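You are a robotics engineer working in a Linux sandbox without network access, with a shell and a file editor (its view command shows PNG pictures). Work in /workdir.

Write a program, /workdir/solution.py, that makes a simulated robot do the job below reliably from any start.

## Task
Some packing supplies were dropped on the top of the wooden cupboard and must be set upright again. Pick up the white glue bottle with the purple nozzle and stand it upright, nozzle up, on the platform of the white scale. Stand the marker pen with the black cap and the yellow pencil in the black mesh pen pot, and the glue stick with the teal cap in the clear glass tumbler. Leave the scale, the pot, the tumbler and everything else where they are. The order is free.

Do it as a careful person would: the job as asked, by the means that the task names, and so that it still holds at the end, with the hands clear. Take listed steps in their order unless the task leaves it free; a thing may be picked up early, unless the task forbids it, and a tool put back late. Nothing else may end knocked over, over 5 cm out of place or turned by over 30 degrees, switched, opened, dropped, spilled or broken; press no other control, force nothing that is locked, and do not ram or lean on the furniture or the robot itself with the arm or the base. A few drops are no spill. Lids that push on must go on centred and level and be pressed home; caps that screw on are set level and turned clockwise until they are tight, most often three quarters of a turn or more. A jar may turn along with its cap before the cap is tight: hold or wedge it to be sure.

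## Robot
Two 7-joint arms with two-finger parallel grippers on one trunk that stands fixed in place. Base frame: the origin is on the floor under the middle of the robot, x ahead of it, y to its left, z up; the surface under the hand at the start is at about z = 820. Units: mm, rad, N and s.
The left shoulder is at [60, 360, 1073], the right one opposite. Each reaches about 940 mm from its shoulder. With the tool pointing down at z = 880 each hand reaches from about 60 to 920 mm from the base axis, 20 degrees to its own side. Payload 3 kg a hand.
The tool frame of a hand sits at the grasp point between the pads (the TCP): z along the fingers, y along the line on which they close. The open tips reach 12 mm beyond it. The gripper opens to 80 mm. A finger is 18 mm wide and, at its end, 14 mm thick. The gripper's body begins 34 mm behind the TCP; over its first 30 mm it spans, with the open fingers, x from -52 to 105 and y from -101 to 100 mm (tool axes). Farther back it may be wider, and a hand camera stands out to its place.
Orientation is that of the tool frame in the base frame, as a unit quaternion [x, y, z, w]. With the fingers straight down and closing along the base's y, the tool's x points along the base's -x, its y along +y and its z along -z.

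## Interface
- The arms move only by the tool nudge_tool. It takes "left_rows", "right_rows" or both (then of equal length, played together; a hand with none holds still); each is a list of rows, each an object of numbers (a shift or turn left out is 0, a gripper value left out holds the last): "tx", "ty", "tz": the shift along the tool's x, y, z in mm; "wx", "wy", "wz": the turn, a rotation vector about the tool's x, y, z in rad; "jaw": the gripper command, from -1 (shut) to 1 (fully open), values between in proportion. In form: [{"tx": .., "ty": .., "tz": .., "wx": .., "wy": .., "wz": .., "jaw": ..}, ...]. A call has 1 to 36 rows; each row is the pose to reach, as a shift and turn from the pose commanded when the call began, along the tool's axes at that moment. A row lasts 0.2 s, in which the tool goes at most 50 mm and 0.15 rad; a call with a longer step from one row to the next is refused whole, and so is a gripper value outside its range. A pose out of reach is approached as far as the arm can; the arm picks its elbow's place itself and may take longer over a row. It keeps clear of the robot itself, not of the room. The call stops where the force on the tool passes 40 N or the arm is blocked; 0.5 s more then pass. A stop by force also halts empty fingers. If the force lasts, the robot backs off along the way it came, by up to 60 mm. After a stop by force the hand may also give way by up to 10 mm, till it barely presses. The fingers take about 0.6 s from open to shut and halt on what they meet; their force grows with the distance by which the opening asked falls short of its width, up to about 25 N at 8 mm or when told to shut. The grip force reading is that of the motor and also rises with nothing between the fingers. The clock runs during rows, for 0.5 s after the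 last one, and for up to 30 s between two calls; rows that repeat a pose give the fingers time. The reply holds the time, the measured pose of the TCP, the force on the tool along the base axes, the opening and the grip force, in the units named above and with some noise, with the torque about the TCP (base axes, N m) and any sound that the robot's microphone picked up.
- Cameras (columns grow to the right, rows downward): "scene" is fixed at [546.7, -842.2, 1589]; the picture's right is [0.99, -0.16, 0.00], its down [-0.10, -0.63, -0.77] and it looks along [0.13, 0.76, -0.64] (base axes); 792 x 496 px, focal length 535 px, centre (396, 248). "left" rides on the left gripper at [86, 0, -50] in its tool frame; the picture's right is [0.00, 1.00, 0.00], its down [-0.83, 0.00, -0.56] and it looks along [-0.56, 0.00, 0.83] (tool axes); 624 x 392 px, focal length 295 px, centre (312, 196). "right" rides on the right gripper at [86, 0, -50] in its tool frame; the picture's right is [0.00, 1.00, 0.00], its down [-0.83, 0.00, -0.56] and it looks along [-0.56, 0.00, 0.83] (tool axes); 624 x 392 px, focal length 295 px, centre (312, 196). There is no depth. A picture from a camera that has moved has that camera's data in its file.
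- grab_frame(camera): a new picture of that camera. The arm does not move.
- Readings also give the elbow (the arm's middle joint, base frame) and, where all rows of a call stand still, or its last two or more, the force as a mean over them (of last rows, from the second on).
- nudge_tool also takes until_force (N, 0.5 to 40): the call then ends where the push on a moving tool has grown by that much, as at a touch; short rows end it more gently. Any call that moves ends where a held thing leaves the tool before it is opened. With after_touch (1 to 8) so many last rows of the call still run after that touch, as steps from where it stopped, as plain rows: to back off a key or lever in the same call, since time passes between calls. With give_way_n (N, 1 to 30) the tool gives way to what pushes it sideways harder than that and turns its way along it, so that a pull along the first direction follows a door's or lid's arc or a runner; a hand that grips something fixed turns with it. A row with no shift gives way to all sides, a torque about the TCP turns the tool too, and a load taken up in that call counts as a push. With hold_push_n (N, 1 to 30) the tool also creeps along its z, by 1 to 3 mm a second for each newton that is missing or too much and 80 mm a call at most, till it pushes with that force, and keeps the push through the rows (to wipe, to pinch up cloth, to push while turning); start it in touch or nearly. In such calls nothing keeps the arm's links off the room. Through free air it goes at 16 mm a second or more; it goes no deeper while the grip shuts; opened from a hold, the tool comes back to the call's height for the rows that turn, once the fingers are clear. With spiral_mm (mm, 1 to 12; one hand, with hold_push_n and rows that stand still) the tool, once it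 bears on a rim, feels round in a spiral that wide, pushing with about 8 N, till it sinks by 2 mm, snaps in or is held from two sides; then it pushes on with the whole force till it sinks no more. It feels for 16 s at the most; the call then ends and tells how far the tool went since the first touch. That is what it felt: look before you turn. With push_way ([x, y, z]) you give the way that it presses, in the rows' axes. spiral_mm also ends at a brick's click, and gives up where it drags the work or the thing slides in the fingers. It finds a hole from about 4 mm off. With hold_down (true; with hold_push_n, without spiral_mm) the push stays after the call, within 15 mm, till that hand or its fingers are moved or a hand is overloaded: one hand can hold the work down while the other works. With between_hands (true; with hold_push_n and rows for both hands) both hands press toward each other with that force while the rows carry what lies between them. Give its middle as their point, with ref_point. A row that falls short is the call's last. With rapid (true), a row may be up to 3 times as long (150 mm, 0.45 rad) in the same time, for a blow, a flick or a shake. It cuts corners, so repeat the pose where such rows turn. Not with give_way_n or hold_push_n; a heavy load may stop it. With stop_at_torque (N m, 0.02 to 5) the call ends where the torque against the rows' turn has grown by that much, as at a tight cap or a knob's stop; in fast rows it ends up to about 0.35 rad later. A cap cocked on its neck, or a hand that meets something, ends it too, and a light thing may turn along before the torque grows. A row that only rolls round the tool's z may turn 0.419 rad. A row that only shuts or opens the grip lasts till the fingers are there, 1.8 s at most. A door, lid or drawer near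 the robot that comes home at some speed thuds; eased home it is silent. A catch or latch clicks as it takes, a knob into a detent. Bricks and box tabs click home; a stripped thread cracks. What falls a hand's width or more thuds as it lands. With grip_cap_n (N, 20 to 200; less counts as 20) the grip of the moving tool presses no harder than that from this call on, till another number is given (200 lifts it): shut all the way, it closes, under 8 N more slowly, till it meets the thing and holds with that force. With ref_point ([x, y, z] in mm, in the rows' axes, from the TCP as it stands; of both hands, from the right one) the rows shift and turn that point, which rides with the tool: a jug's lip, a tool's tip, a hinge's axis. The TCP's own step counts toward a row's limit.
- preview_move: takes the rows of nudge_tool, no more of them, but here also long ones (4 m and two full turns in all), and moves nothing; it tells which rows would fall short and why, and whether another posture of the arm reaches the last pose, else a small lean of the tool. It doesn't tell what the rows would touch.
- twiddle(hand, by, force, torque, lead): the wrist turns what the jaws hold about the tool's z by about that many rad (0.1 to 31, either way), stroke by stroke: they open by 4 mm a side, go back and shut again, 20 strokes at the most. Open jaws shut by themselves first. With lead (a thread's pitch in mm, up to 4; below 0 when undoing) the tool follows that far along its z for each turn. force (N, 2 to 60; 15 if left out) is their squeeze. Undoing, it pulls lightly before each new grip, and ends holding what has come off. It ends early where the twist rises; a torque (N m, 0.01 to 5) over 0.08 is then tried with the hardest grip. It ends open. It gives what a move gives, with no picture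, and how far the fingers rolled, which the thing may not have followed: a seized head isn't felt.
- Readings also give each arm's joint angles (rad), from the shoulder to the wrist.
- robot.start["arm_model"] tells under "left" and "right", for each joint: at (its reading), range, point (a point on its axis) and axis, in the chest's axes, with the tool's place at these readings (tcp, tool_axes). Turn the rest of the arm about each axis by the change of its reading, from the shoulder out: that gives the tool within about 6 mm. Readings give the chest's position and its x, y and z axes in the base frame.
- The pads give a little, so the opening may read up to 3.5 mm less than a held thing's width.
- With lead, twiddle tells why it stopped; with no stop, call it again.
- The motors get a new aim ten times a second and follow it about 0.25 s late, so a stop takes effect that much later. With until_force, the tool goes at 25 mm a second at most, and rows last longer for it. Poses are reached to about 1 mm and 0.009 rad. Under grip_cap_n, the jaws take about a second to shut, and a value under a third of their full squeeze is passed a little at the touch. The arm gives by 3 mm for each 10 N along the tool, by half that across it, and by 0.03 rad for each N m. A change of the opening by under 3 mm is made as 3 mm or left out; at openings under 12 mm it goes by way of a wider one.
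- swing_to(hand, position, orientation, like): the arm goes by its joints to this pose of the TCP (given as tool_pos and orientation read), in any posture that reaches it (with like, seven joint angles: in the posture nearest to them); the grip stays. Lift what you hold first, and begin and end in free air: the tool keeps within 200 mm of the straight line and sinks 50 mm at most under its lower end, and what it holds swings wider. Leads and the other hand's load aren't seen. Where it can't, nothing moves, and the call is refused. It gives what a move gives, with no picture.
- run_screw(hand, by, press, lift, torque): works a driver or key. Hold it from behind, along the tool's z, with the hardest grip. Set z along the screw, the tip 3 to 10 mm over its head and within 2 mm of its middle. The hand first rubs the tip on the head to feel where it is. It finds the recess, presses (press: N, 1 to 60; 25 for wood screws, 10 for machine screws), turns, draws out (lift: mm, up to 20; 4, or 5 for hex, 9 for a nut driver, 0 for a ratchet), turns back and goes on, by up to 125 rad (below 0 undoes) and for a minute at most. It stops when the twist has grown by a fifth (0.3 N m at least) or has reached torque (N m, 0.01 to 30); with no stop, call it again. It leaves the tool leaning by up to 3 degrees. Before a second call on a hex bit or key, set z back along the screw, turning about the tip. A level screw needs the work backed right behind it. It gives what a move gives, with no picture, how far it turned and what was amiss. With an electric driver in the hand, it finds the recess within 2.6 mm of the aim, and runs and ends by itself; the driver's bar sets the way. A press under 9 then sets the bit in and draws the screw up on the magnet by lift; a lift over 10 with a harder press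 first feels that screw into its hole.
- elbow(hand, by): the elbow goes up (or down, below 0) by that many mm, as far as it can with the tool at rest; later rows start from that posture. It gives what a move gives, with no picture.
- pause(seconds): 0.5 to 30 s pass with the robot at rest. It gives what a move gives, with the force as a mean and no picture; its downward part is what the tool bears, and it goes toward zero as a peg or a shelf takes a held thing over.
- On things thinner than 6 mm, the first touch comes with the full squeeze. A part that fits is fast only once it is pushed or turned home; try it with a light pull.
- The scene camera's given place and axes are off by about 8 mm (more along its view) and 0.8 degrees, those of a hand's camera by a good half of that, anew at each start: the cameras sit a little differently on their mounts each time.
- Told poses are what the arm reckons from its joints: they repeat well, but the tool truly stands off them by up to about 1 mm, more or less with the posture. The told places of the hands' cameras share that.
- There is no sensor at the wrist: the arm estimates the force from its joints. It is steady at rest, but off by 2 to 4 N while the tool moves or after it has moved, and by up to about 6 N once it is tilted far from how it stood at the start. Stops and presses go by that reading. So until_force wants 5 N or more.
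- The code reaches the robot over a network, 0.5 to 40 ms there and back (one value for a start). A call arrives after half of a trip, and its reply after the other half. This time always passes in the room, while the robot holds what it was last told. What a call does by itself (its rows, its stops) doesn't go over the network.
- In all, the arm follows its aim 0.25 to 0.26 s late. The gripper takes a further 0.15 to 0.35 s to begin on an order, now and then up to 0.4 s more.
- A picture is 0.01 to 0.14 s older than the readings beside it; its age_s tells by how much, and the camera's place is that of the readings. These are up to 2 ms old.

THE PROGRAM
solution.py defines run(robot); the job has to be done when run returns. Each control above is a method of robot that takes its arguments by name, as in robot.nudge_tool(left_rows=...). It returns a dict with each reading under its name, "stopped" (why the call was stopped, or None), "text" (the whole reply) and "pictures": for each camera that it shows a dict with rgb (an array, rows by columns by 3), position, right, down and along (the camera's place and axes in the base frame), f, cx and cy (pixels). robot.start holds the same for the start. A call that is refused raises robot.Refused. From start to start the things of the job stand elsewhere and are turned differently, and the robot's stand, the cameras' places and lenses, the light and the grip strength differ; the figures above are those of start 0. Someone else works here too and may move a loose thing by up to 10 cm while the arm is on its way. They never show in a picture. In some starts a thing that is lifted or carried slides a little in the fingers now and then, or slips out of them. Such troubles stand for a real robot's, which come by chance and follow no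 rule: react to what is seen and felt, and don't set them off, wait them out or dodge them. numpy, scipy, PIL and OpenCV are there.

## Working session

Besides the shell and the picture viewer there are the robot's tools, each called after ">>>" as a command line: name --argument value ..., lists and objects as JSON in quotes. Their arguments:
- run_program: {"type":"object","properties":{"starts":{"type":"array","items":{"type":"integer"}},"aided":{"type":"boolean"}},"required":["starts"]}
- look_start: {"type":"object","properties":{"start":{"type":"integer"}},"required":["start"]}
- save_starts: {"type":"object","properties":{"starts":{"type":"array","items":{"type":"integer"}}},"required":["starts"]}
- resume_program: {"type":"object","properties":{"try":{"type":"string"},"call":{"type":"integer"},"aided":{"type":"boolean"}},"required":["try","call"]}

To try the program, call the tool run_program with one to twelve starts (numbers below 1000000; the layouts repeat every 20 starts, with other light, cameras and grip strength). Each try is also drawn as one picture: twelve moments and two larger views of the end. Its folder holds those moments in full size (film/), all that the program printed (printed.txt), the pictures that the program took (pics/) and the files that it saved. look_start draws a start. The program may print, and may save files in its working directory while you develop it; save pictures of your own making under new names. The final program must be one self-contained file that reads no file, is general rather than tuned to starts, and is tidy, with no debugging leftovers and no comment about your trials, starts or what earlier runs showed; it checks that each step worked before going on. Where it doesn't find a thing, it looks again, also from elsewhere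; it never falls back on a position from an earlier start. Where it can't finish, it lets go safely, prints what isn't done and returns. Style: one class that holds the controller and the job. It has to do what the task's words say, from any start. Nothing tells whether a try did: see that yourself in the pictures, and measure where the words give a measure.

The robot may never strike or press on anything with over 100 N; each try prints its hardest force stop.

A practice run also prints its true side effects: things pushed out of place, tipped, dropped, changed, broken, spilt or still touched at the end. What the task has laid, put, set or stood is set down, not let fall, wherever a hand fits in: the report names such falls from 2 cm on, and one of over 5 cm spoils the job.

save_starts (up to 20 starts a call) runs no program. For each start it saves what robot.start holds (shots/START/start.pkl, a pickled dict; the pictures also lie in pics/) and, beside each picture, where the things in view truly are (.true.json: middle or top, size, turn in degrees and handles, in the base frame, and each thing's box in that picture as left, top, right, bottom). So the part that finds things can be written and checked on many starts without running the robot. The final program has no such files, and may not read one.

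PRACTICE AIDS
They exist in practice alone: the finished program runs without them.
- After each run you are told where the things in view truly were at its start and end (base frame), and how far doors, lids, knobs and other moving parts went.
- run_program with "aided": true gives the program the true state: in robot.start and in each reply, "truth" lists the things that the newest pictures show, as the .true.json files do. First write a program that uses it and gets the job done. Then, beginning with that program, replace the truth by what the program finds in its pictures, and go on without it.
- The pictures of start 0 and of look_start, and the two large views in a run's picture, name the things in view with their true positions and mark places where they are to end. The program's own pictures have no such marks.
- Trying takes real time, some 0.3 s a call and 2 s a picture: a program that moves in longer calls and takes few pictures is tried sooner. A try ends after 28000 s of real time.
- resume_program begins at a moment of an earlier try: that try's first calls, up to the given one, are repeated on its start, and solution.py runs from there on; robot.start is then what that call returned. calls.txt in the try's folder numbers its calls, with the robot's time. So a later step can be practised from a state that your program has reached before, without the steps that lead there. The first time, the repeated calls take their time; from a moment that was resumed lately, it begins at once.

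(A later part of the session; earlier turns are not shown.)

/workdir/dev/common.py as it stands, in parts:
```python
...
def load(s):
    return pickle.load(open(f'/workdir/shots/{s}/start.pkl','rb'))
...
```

```bash
cd /workdir; cat > dev/lib.py <<'E'
import numpy as np, pickle, math
from scipy.spatial.transform import Rotation as Rot
def unit(v):
    v=np.asarray(v,float); return v/np.linalg.norm(v,axis=-1,keepdims=True)
def rv(v): return Rot.from_rotvec(v).as_matrix()
DOWN=np.diag([-1.,1,-1])
def orient(yaw=0,tilt=0,tdir=0):
    """tool down, spun by yaw about base z, then leaned so the fingers point toward azimuth tdir (deg)"""
    y,t,d=np.radians([yaw,tilt,tdir])
    return rv(t*np.array([np.sin(d),-np.cos(d),0]))@rv([0,0,y])@DOWN
def frame(z,x):
    z=unit(z); x=np.asarray(x,float); x=unit(x-z*(x@z)); return np.stack([x,np.cross(z,x),z],1)
class Kin:
    def __init__(s,m,chest):
        s.at=np.array(m['at']); s.lo,s.hi=np.array(m['range']).T
        s.pt=np.array(m['point'])+chest; s.ax=unit(m['axis']); s.tcp=np.array(m['tcp'])+chest
        s.R=Rot.from_matrix(np.array(m['tool_axes']).T).as_matrix()
        s.K=np.array([np.cross(np.eye(3),a) for a in s.ax]); s.K2=s.K@s.K
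    def fk(s,q):
        q=np.atleast_2d(q); n=len(q); d=q-s.at
        R=np.tile(np.eye(3),(n,1,1)); t=np.zeros((n,3)); P=np.empty((n,7,3)); A=np.empty((n,7,3))
        for j in range(7):
            P[:,j]=R@s.pt[j]+t; A[:,j]=R@s.ax[j]
            R=R@(np.eye(3)+np.sin(d[:,j])[:,None,None]*s.K[j]+(1-np.cos(d[:,j]))[:,None,None]*s.K2[j])
            t=P[:,j]-R@s.pt[j]
        return R@s.tcp+t,R@s.R,P,A
class Bot:
    def __init__(s,robot):
        s.r=robot; s.st=dict(robot.start); s.log=[]
        s.kin={h:Kin(robot.start['arm_model'][h],np.array(robot.start['chest position'])) for h in('left','right')}
    def pose(s,h): return np.array(s.st[h+'_tool_pos']),Rot.from_quat(s.st[h+'_orientation']).as_matrix()
    def q(s,h): return np.array(s.st[h+'_joint angles'])
    def call(s,name,**k):
        r=getattr(s.r,name)(**k); s.st.update({a:b for a,b in r.items() if a!='pictures'})
        if r.get('stopped'): print('STOP',r['stopped'])
        for l in r['text'].split('\n'):
            if 'short' in l or 'sound' in l or 'heard' in l: print(l)
        return r
    def rows(s,h,p,R,via=None,step=45,astep=.14,n=None):
        p0,R0=s.pose(h); d=R0.T@(np.asarray(p,float)-p0)
        Rs=[np.eye(3)]+([R0.T@via] if via is not None else [])+[R0.T@R]
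        ws=[Rot.from_matrix(a.T@b).as_rotvec() for a,b in zip(Rs,Rs[1:])]; L=[np.linalg.norm(w)+1e-9 for w in ws]
        need=max(1,math.ceil(np.linalg.norm(d)/step),math.ceil(sum(L)/astep))
        if n is None: return need
        out=[]
        for i in range(1,n+1):
            a=sum(L)*i/n; k=0
            if a>L[0]+1e-9: a-=L[0]; k=1
            w=Rot.from_matrix(Rs[k]@rv(ws[k]*a/L[k])).as_rotvec()
            out.append(dict(zip(('tx','ty','tz','wx','wy','wz'),map(float,[*(d*i/n),*w]))))
        return out
    def move(s,jaw=None,opts={},**T):
        n=max(s.rows(h,*t) for h,t in T.items())
        k={h+'_rows':s.rows(h,*t,n=n) for h,t in T.items()}
        if jaw is not None:
            for v in k.values():
                for r in v: r['jaw']=jaw
        return s.call('nudge_tool',**k,**opts)
    def snap(s,c,**extra):
        r=s.r.grab_frame(camera=c); p=r['pictures'][c]
        p=dict(p,cam=c,st={k:v for k,v in s.st.items() if k not in('pictures','text','truth','arm_model')},truth=r.get('truth'),**extra); s.log.append(p); return p
    def save(s,name='log.pkl'): pickle.dump(s.log,open(name,'wb'))
E
cat > solution.py <<'E'
import sys; sys.path.insert(0,'/workdir/dev')
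from lib import *
def run(robot):
    b=Bot(robot)
    # the left hand poses; the right camera looks along +y at it
    Rr=orient(90,50,90)
    b.move(left=([600,300,1130],orient(0)),right=([600,-130,1130],orient(45,25,90)))
    b.move(right=([600,-60,1120],Rr))
    print(b.pose('right'),b.q('right'))
    for yaw in (0,-45,-90,-135,-180):
        b.move(left=([600,200,1100],orient(yaw)))
        b.call('pause',seconds=.5)
        print(yaw,b.q('left'),b.kin['left'].fk(b.q('left'))[0]-b.pose('left')[0])
        b.snap('right'); b.snap('scene')
    b.move(left=([600,200,1100],orient(-90)),jaw=-1);b.call('pause',seconds=1); b.snap('right');b.snap('left')
    b.save()
E
```

```text
(no output)
```

>>> run_program --starts '[0]'

```text
start 0: the program ran to its end; ended at 22 s after 26 calls; force stops 0; side effects: none; picture: runs/003_start0/film.png
truly, at the start (base frame, mm): craft glue bottle middle [706.0, -343.0, 841.0], turned 11.0 degrees; kitchen scale pan top [714.0, 250.0, 838.0], turned -90.0 degrees; glue stick middle [795.0, 545.0, 868.0], turned 78.0 degrees; tumbler middle [779.0, -358.0, 866.0], turned -104.0 degrees; pencil middle [717.0, -10.0, 824.0], turned 0.0 degrees; pen pot middle [852.0, -245.0, 869.0], turned 160.0 degrees; marker pen middle [780.0, 466.0, 829.0], turned 178.0 degrees; kitchen scale tare button middle [610.0, 195.0, 839.0], slid to -0.0 (shut 0.0, open 2.0); kitchen scale middle [696.0, 250.0, 829.0], turned -90.0 degrees; dispatch card middle [626.0, -140.0, 821.0], turned -85.0 degrees; dispatch card middle [616.0, 20.0, 821.0], turned -90.0 degrees; rubber stamp middle [776.0, 50.0, 859.0], turned -90.0 degrees; ink pad middle [826.0, -70.0, 828.0], turned -90.0 degrees; sponge middle [920.0, 220.0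, 836.0]; tape dispenser middle [906.0, 430.0, 856.0], turned -90.0 degrees
truly, at the end (base frame, mm): craft glue bottle middle [706.0, -343.0, 841.0], turned 11.0 degrees; kitchen scale pan top [714.0, 250.0, 838.0], turned -90.0 degrees; glue stick middle [795.0, 545.0, 868.0], turned 78.0 degrees; tumbler middle [779.0, -358.0, 866.0], turned -104.0 degrees; pencil middle [717.0, -10.0, 824.0], turned 0.0 degrees; pen pot middle [852.0, -245.0, 869.0], turned 160.0 degrees; marker pen middle [780.0, 466.0, 829.0], turned 178.0 degrees; kitchen scale tare button middle [610.0, 195.0, 839.0], slid to -0.0 (shut 0.0, open 2.0); kitchen scale middle [696.0, 250.0, 829.0], turned -90.0 degrees; dispatch card middle [616.0, 20.0, 821.0], turned -90.0 degrees; dispatch card middle [626.0, -140.0, 821.0], turned -85.0 degrees; rubber stamp middle [776.0, 50.0, 859.0], turned -90.0 degrees; ink pad middle [826.0, -70.0, 828.0], turned -90.0 degrees; sponge middle [920.0, 220.0, 836.0]
truly, parts that move: kitchen scale tare button slides from 0 (shut) to 2 (open) mm: -0 at the start, -0 to -0 on the way, -0 at the end
(array([ 600.8,  -60.2, 1119.8]), array([[-0.0045237 , -0.99998302,  0.0036737 ],
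       [-0.64160268,  0.0057203 ,  0.76701582],
       [-0.76702382,  0.0011127 , -0.64161767]])) [ 0.258  0.07   0.072  2.011  1.023  1.009 -1.794]
0 [ 0.119  0.026  0.171  1.962 -0.005  1.154  0.291] [[-0.27594515  0.1991268  -0.28191745]]
-45 [ 0.112  0.028  0.18   1.96  -0.005  1.155 -0.49 ] [[-0.18690573 -0.67258722 -0.711045  ]]
-90 [ 0.103  0.028  0.187  1.958 -0.005  1.157 -1.278] [[-0.00292392  0.17670675  0.1779811 ]]
-135 [ 0.096  0.023  0.194  1.967 -0.005  1.148 -2.066] [[ 0.0741157  -0.62422768 -0.29759106]]
-180 [ 0.089  0.028  0.201  1.958 -0.003  1.161 -2.852] [[-0.27362114 -0.17859942 -0.12911013]]
```

```bash
cd /workdir/dev; python3 -c "
from lib import *
import cv2
L=pickle.load(open('../runs/003_start0/log.pkl','rb'))
ims=[p['rgb'] for p in L if p['cam']=='right']
im=np.vstack([np.hstack(ims[i:i+2]) for i in (0,2,4)])
cv2.imwrite('../view/a.png',im[...,::-1])
"
```

```text
(no output)
```

View /workdir/view/a.png

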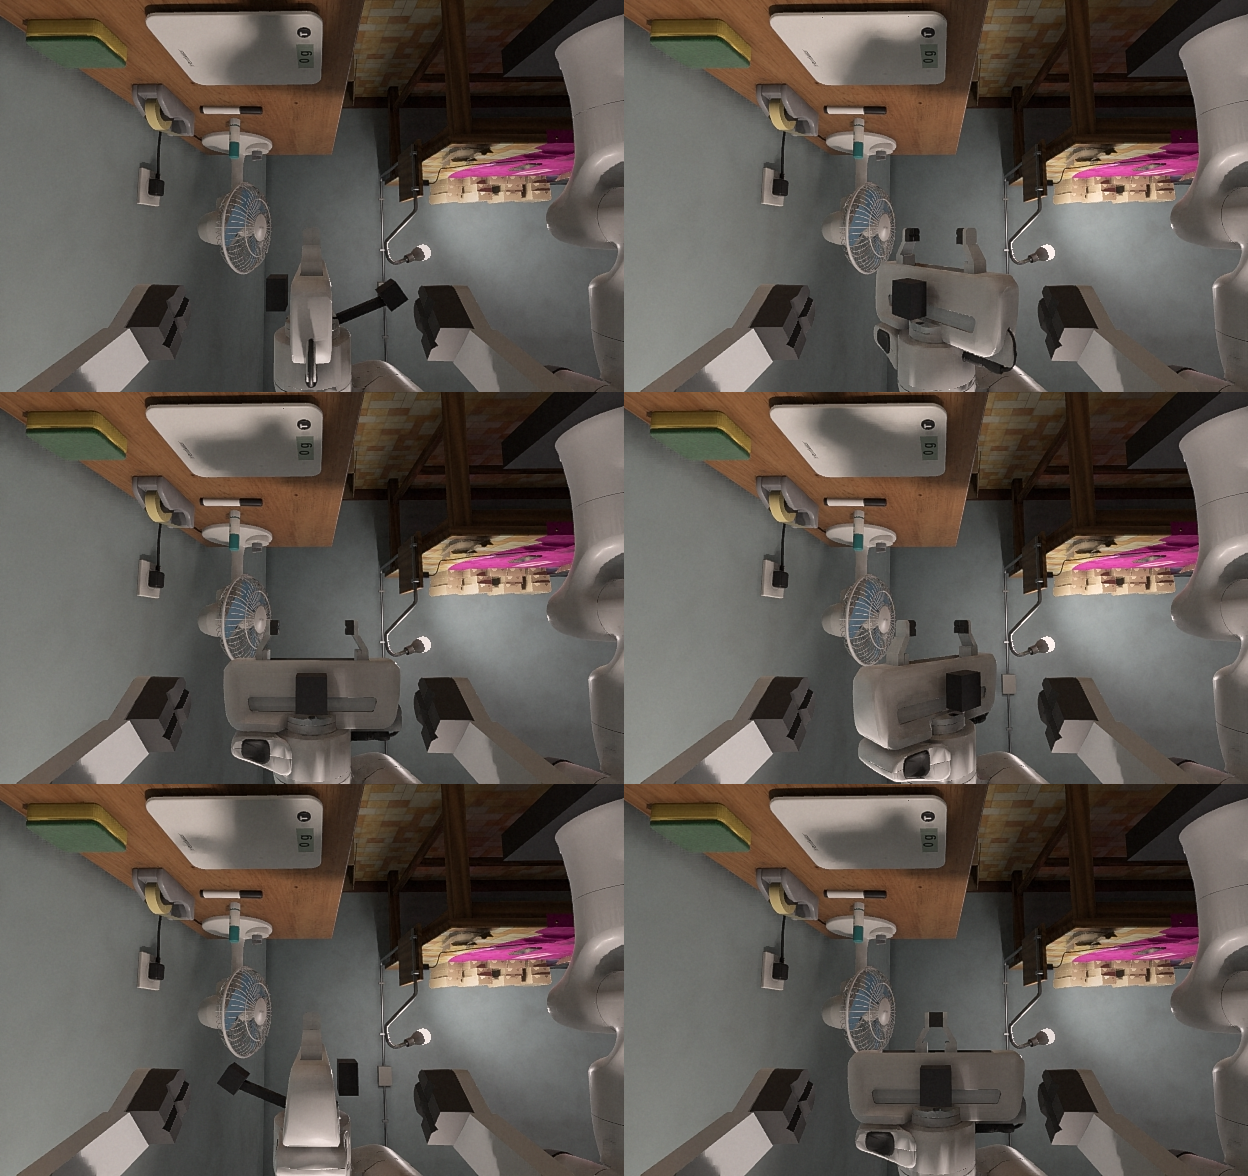

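```bash
cd /workdir/dev; cat >> lib.py <<'E'
def proj(p,X):
    d=np.asarray(X,float)-p['position']; z=d@p['along']
    return np.stack([p['cx']+p['f']*(d@p['right'])/z,p['cy']+p['f']*(d@p['down'])/z],-1)
E
python3 -c "
from lib import *
import cv2
L=pickle.load(open('../runs/003_start0/log.pkl','rb'))
P=[p for p in L if p['cam']=='right']
out=[]
for i,ax,off in ((0,0,0),(4,0,0),(2,1,0),(5,1,0)):
    p=P[i]; t=np.array(p['st']['left_tool_pos']); R=Rot.from_quat(p['st']['left_orientation']).as_matrix()
    u,v=np.meshgrid(np.arange(-120,120,1/3),np.arange(-170,30,1/3))
    X=t+u[...,None]*R[:,ax]+v[...,None]*R[:,2]
    uv=(proj(p,X)-.5).astype(np.float32)
    im=cv2.remap(p['rgb'],uv[...,0],uv[...,1],cv2.INTER_CUBIC)
    im=(255*(im/255.)**.7).astype(np.uint8)
    for k in range(-120,121,20):
        cv2.line(im,((k+120)*3,0),((k+120)*3,600),(255,255,0) if k==0 else (0,160,160),1);cv2.putText(im,str(k),((k+120)*3+2,595),0,.4,(255,255,0))
    for k in range(-160,31,20):
        cv2.line(im,(0,(k+170)*3),(720,(k+170)*3),(255,255,0) if k==0 else (0,160,160),1);cv2.putText(im,str(k),(2,(k+170)*3-2),0,.4,(255,255,0))
    out.append(im); print(R.T@(p['position']-t))
cv2.imwrite('../view/a.png',np.vstack([np.hstack(out[:2]),np.hstack(out[2:])])[...,::-1])
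"
```

```text
[   0.5 -353.3   13.8]
[  0.56279819 353.5996372   13.8992744 ]
[-353.3          -0.7606758    13.90220746]
[-353.75664422   -0.51888141   12.5983106 ]
```

View /workdir/view/a.png

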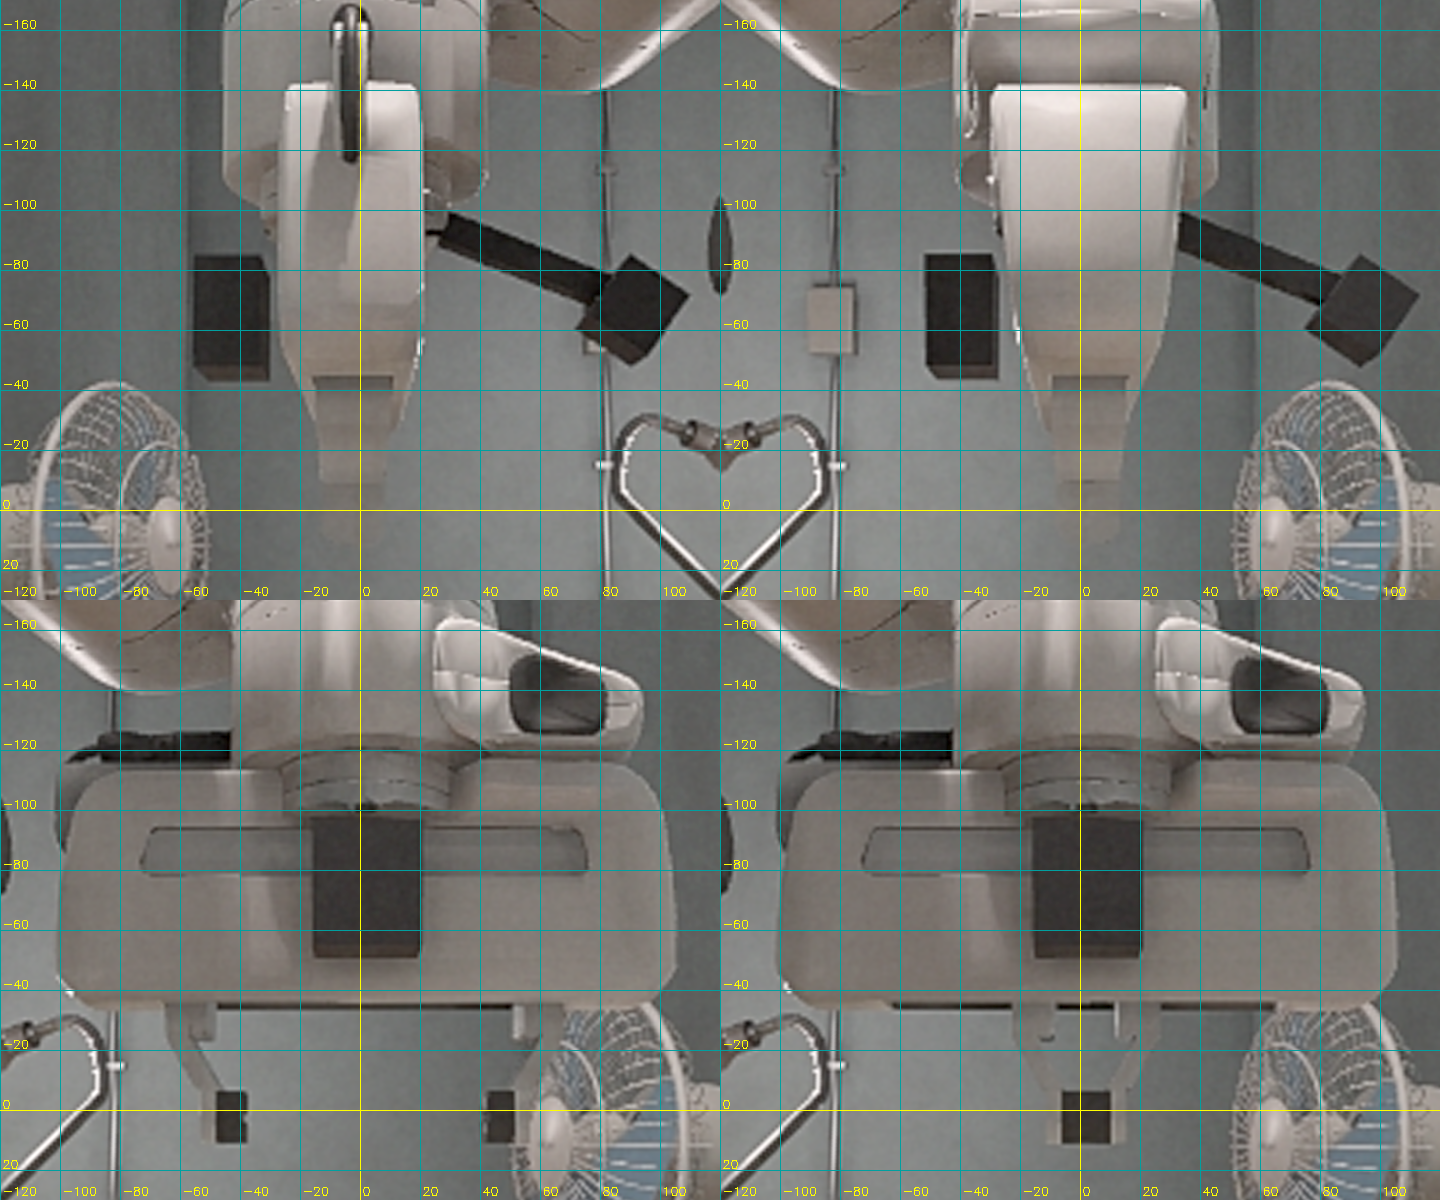

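```bash
cd /workdir; cat >> dev/lib.py <<'E'
def logR(R):
    return Rot.from_matrix(R).as_rotvec()
def ik(k,p,R,q0,its=60,rest=None):
    p=np.atleast_2d(p); R=np.asarray(R).reshape(-1,3,3); q=np.broadcast_to(q0,(len(p),7)).copy()
    for i in range(its):
        t,Q,P,A=k.fk(q)
        e=np.concatenate([(p-t)/300,logR(R@Q.transpose(0,2,1))],1)
        J=np.concatenate([np.cross(A,t[:,None]-P)/300,A],2).transpose(0,2,1)
        n=np.linalg.norm(e,axis=1,keepdims=True); e=e*np.minimum(1,.3/(n+1e-9))
        G=J@J.transpose(0,2,1)+1e-3*np.eye(6)
        dq=(J.transpose(0,2,1)@np.linalg.solve(G,e[...,None]))[...,0]
        q=np.clip(q+dq,k.lo+.05,k.hi-.05)
    return q,n[:,0]
def swing(b,h,p,R,q=None):
    if q is None:
        q,e=ik(b.kin[h],p,R,b.q(h)); q=q[0]
    t=b.st['t']; q0=b.q(h)
    r=b.call('swing_to',hand=h,position=[float(x) for x in p],orientation=[float(x) for x in Rot.from_matrix(R).as_quat()],like=[float(x) for x in q])
    print('swing',h,round(b.st['t']-t,1),'s dq',np.abs(q-q0).max().round(2),'q',b.q(h),'miss',(b.q(h)-q).round(3),(b.pose(h)[0]-p).round(1),r['text'].split('\n')[-3])
E
cat > solution.py <<'E'
import sys,time; sys.path.insert(0,'/workdir/dev')
from lib import *
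def run(robot):
    b=Bot(robot)
    def look(l,r):
        b.move(left=l,right=r); b.call('pause',seconds=.5); b.snap('left'); b.snap('right')
        print(b.q('left'),b.q('right'))
    def both(x,y,z,yaw,tilt,td): look(([x,y,z],orient(yaw,tilt,td)),([x,-y,z],orient(-yaw,tilt,-td)))
    t=time.time()
    both(590,170,1130,0,0,0)
    both(570,250,1130,-45,0,0)
    both(570,400,1130,0,0,0)
    both(570,600,1130,-35,0,0)
    both(570,560,1150,0,30,0)
    both(570,200,1150,30,30,30)
    print(time.time()-t)
    for h,s in (('left',1),('right',-1)):
        q=b.q(h); q[6]=-2.9; q[[0,2,4]]=0
        p=np.array([780,s*200,1130]);R=orient(180,34,0)
        swing(b,h,p,R,ik(b.kin[h],p,R,q)[0][0]); b.snap(h)
        swing(b,h,np.array([780,s*420,1130]),R); b.snap(h)
        swing(b,h,np.array([680,s*420,1130]),orient(180,20,0)); b.snap(h)
        print(time.time()-t)
    b.snap('scene')
    b.save()
E
```

```text
(no output)
```

>>> run_program --starts '[0]'

```text
start 0: the program ran to its end; ended at 36 s after 37 calls; force stops 0; side effects: none; picture: runs/004_start0/film.png
truly, at the start (base frame, mm): craft glue bottle middle [706.0, -343.0, 841.0], turned 11.0 degrees; kitchen scale pan top [714.0, 250.0, 838.0], turned -90.0 degrees; glue stick middle [795.0, 545.0, 868.0], turned 78.0 degrees; tumbler middle [779.0, -358.0, 866.0], turned -104.0 degrees; pencil middle [717.0, -10.0, 824.0], turned 0.0 degrees; pen pot middle [852.0, -245.0, 869.0], turned 160.0 degrees; marker pen middle [780.0, 466.0, 829.0], turned 178.0 degrees; kitchen scale tare button middle [610.0, 195.0, 839.0], slid to -0.0 (shut 0.0, open 2.0); kitchen scale middle [696.0, 250.0, 829.0], turned -90.0 degrees; dispatch card middle [626.0, -140.0, 821.0], turned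 -85.0 degrees; dispatch card middle [616.0, 20.0, 821.0], turned -90.0 degrees; rubber stamp middle [776.0, 50.0, 859.0], turned -90.0 degrees; ink pad middle [826.0, -70.0, 828.0], turned -90.0 degrees; sponge middle [920.0, 220.0, 836.0]; tape dispenser middle [906.0, 430.0, 856.0], turned -90.0 degrees
truly, at the end (base frame, mm): craft glue bottle middle [706.0, -343.0, 841.0], turned 11.0 degrees; kitchen scale pan top [714.0, 250.0, 838.0], turned -90.0 degrees; glue stick middle [795.0, 545.0, 868.0], turned 78.0 degrees; tumbler middle [779.0, -358.0, 866.0], turned -104.0 degrees; pencil middle [717.0, -10.0, 824.0], turned 0.0 degrees; pen pot middle [852.0, -245.0, 869.0], turned 160.0 degrees; marker pen middle [780.0, 466.0, 829.0], turned 178.0 degrees; lid middle [876.0, -510.0, 1030.0], turned 0.0 degrees; ball of twine middle [719.0, -524.0, 855.0], turned 0.0 degrees; water bottle middle [876.0, -510.0, 926.0], turned 0.0 degrees; desk fan vanes middle [801.0, 720.0, 1085.0], turned to 0.0 degrees (shut 0.0, open 180.0); kitchen scale middle [696.0, 250.0, 829.0], turned -90.0 degrees; desk fan plug middle [988.0, 540.0, 990.0], turned -90.0 degrees; tape dispenser middle [906.0, 430.0, 856.0], turned -90.0 degrees; kitchen scale tare button middle [610.0, 195.0, 839.0], slid to -0.0 (shut 0.0, open 2.0); desk fan middle [841.0, 731.0, 1019.0], turned -75.0 degrees
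truly, parts that move: kitchen scale tare button slides from 0 (shut) to 2 (open) mm: -0 at the start, -0 to -0 on the way, -0 at the end; desk fan vanes turns from 0 (shut) to 180 (open) degrees: 0 at the start, 0 to 0 on the way, 0 at the end; desk fan speed dial turns from 0 (shut) to 120 (open) degrees: 0 at the start, 0 to 0 on the way, 0 at the end
[ 0.148  0.01   0.197  1.902 -0.002  1.229  0.346] [ 0.234  0.01   0.11   1.902 -0.002  1.229  0.346]
[ 0.099 -0.119  0.108  2.053  0.014  1.204 -0.583] [ 0.185 -0.117  0.026  2.051  0.003  1.208 -0.578]
[-0.068 -0.143 -0.01   2.08  -0.003  1.208 -0.077] [ 0.014 -0.148 -0.087  2.086 -0.012  1.203 -0.07 ]
[-0.209  0.014 -0.232  1.899  0.002  1.234 -1.051] [-0.131  0.014 -0.307  1.897  0.     1.229 -1.051]
[-0.208 -0.271 -0.188  2.323  0.257  0.616 -0.578] [-0.138 -0.274 -0.255  2.323  0.22   0.614 -0.546]
[-0.44  -0.347  0.775  2.26  -0.222  0.796  1.004] [-0.326 -0.332  0.672  2.272 -0.269  0.796  1.033]
33.64865803718567
swing left 5.7 s dq 3.7 q [ 0.052  0.3    0.195  1.73  -0.354  0.557 -2.669] miss [-0.04   0.002  0.043  0.001 -0.031 -0.     0.022] [ 0.3 -0.3 -0.2] right_elbow: [36.9, -297.9, 1393.1]
swing left 1.7 s dq 0.57 q [-0.316  0.25   0.244  1.819 -0.016  0.489 -3.225] miss [-0.023  0.001  0.023  0.004 -0.014 -0.003  0.01 ] [-0.3  0.5 -0.5] right_elbow: [36.9, -297.9, 1393.1]
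swing left 1.2 s dq 0.28 q [-0.349  0.017  0.246  2.007  0.044  0.77  -3.271] miss [ 0.008 -0.001 -0.01   0.004  0.001 -0.004 -0.001] [-0.2  0.5 -0.3] right_elbow: [36.9, -297.9, 1393.1]
50.056665658950806
swing right 5.7 s dq 3.73 q [ 0.049  0.302  0.199  1.723 -0.344  0.567 -2.676] miss [-0.047  0.005  0.052 -0.007 -0.023  0.01   0.017] [ 0.4 -0.3  0.2] right_elbow: [230.0, -335.0, 1350.9]
swing right 1.7 s dq 0.56 q [-0.316  0.25   0.246  1.815 -0.014  0.496 -3.225] miss [-0.023  0.001  0.025 -0.    -0.013  0.004  0.011] [-0.3 -0.4  0.1] right_elbow: [214.0, -389.2, 1359.1]
swing right 1.2 s dq 0.28 q [-0.349  0.017  0.246  2.005  0.045  0.768 -3.272] miss [ 0.009 -0.001 -0.01   0.002  0.001 -0.006 -0.002] [ 0.4 -0.4  0.1] right_elbow: [147.1, -369.9, 1388.0]
64.9150059223175
```

```bash
cd /workdir/dev; cat >> lib.py <<'E'
def sheet(ims,name,cols=3,scale=1.0,labels=None):
    import cv2
    ims=[cv2.resize(np.ascontiguousarray(i if i.ndim==3 else np.dstack([i]*3)).astype(np.uint8),None,fx=scale,fy=scale,interpolation=cv2.INTER_AREA if scale<1 else cv2.INTER_CUBIC) for i in ims]
    H=max(i.shape[0] for i in ims);W=max(i.shape[1] for i in ims); rows=-(-len(ims)//cols)
    o=np.zeros((rows*H,cols*W,3),np.uint8)
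    for k,i in enumerate(ims):
        cv2.putText(i,str(labels[k] if labels else k),(3,16),0,.55,(255,255,0),2)
        o[k//cols*H:k//cols*H+i.shape[0],k%cols*W:k%cols*W+i.shape[1]]=i
    cv2.imwrite('/workdir/view/'+name+'.png',o[...,::-1])
E
python3 -c "
from lib import *
L=pickle.load(open('../runs/004_start0/log.pkl','rb'))
sheet([p['rgb'] for p in L if p['cam']=='left'],'a',3,.85)
sheet([p['rgb'] for p in L if p['cam']=='right'],'b',3,.85)
for p in L[-2:]+L[-6:-4]:
  for t in p['truth'] or []: print(t)
"
```

```text
(no output)
```

View /workdir/view/a.png

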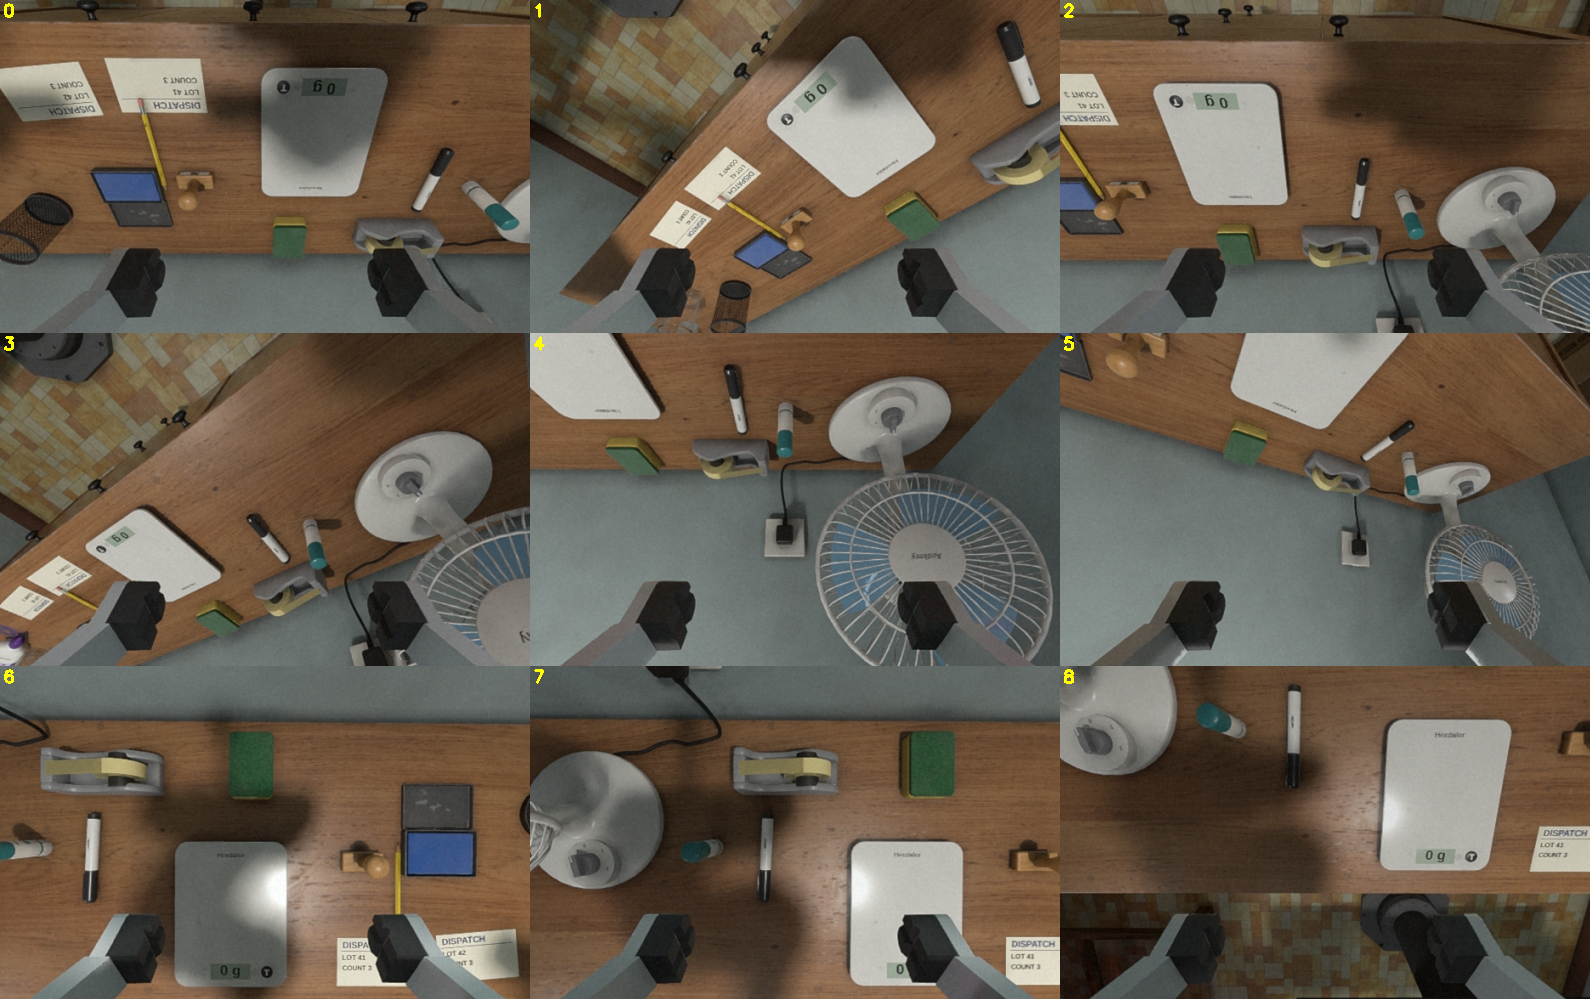

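View /workdir/view/b.png

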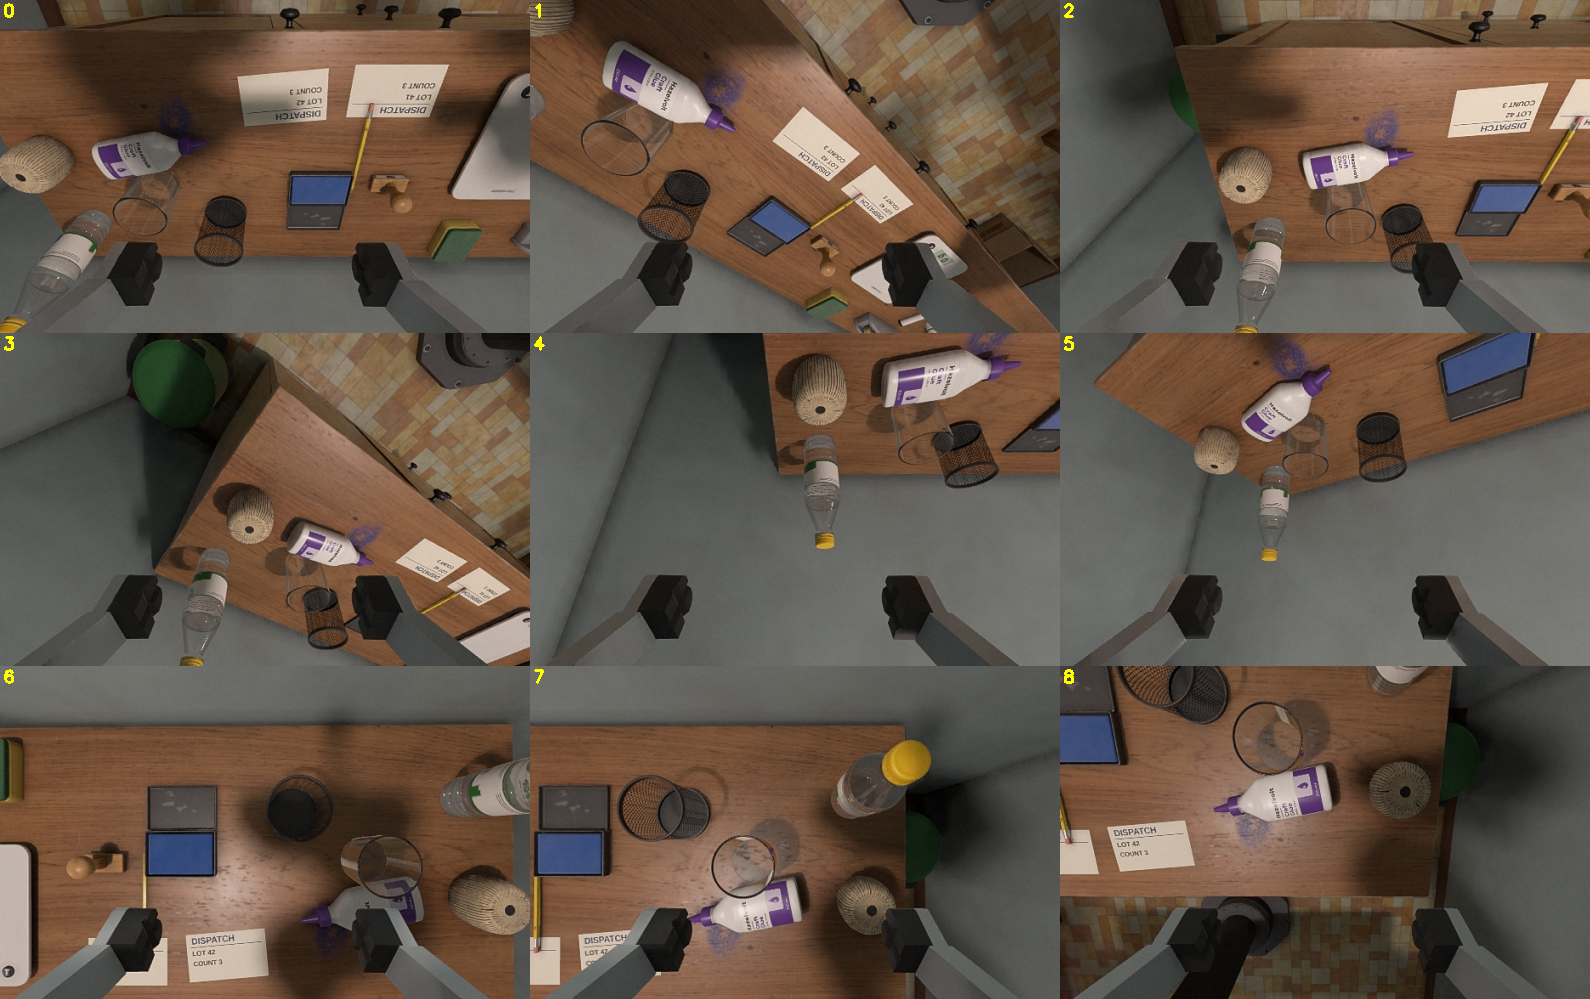

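```bash
cd /workdir; df -h . | tail -1; cat > solution.py <<'E'
import sys,time; sys.path.insert(0,'/workdir/dev')
from lib import *
def run(robot):
    b=Bot(robot)
    def look(l,r):
        b.move(left=l,right=r); b.snap('left'); b.snap('right')
    def both(x,y,z,yaw,tilt,td): look(([x,y,z],orient(yaw,tilt,td)),([x,-y,z],orient(-yaw,tilt,-td)))
    both(580,170,1130,0,0,0)
    both(570,250,1130,-45,0,0)
    both(570,400,1130,0,0,0)
    both(570,600,1130,-35,0,0)
    both(570,560,1150,0,30,0)
    both(570,200,1150,30,30,30)
    T={t['name']:t for p in b.log for t in p['truth']}
    dx,dy=np.array(T['kitchen scale']['centre'][:2])-[696,250]
    print('offset',dx,dy)
    for h,s,ys in (('left',1,(140+dy,400+dy)),('right',-1,(-190+dy,-400+dy))):
        q=b.q(h); q[6]=-2.9; q[[0,2,4]]=0
        p=np.array([600,s*250,1170]);R=orient(180,20,0)
        swing(b,h,p,R,ik(b.kin[h],p,R,q)[0][0])
        R=orient(180,34,0)
        if h=='left': ys=(max(ys[0],60),ys[1])
        for y in ys:
            swing(b,h,np.array([790+dx/2,y,1130]),R); b.snap(h)
        swing(b,h,np.array([640,ys[1],1130]),orient(180,34,0)); b.snap(h)
        swing(b,h,np.array([560,s*420,1150]),orient(180,20,0))
    for p in b.log: p['truth0']=robot.start['truth']
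    b.save()
E
```

```text
/dev/vda        252G  1.5G   80G   2% /
```

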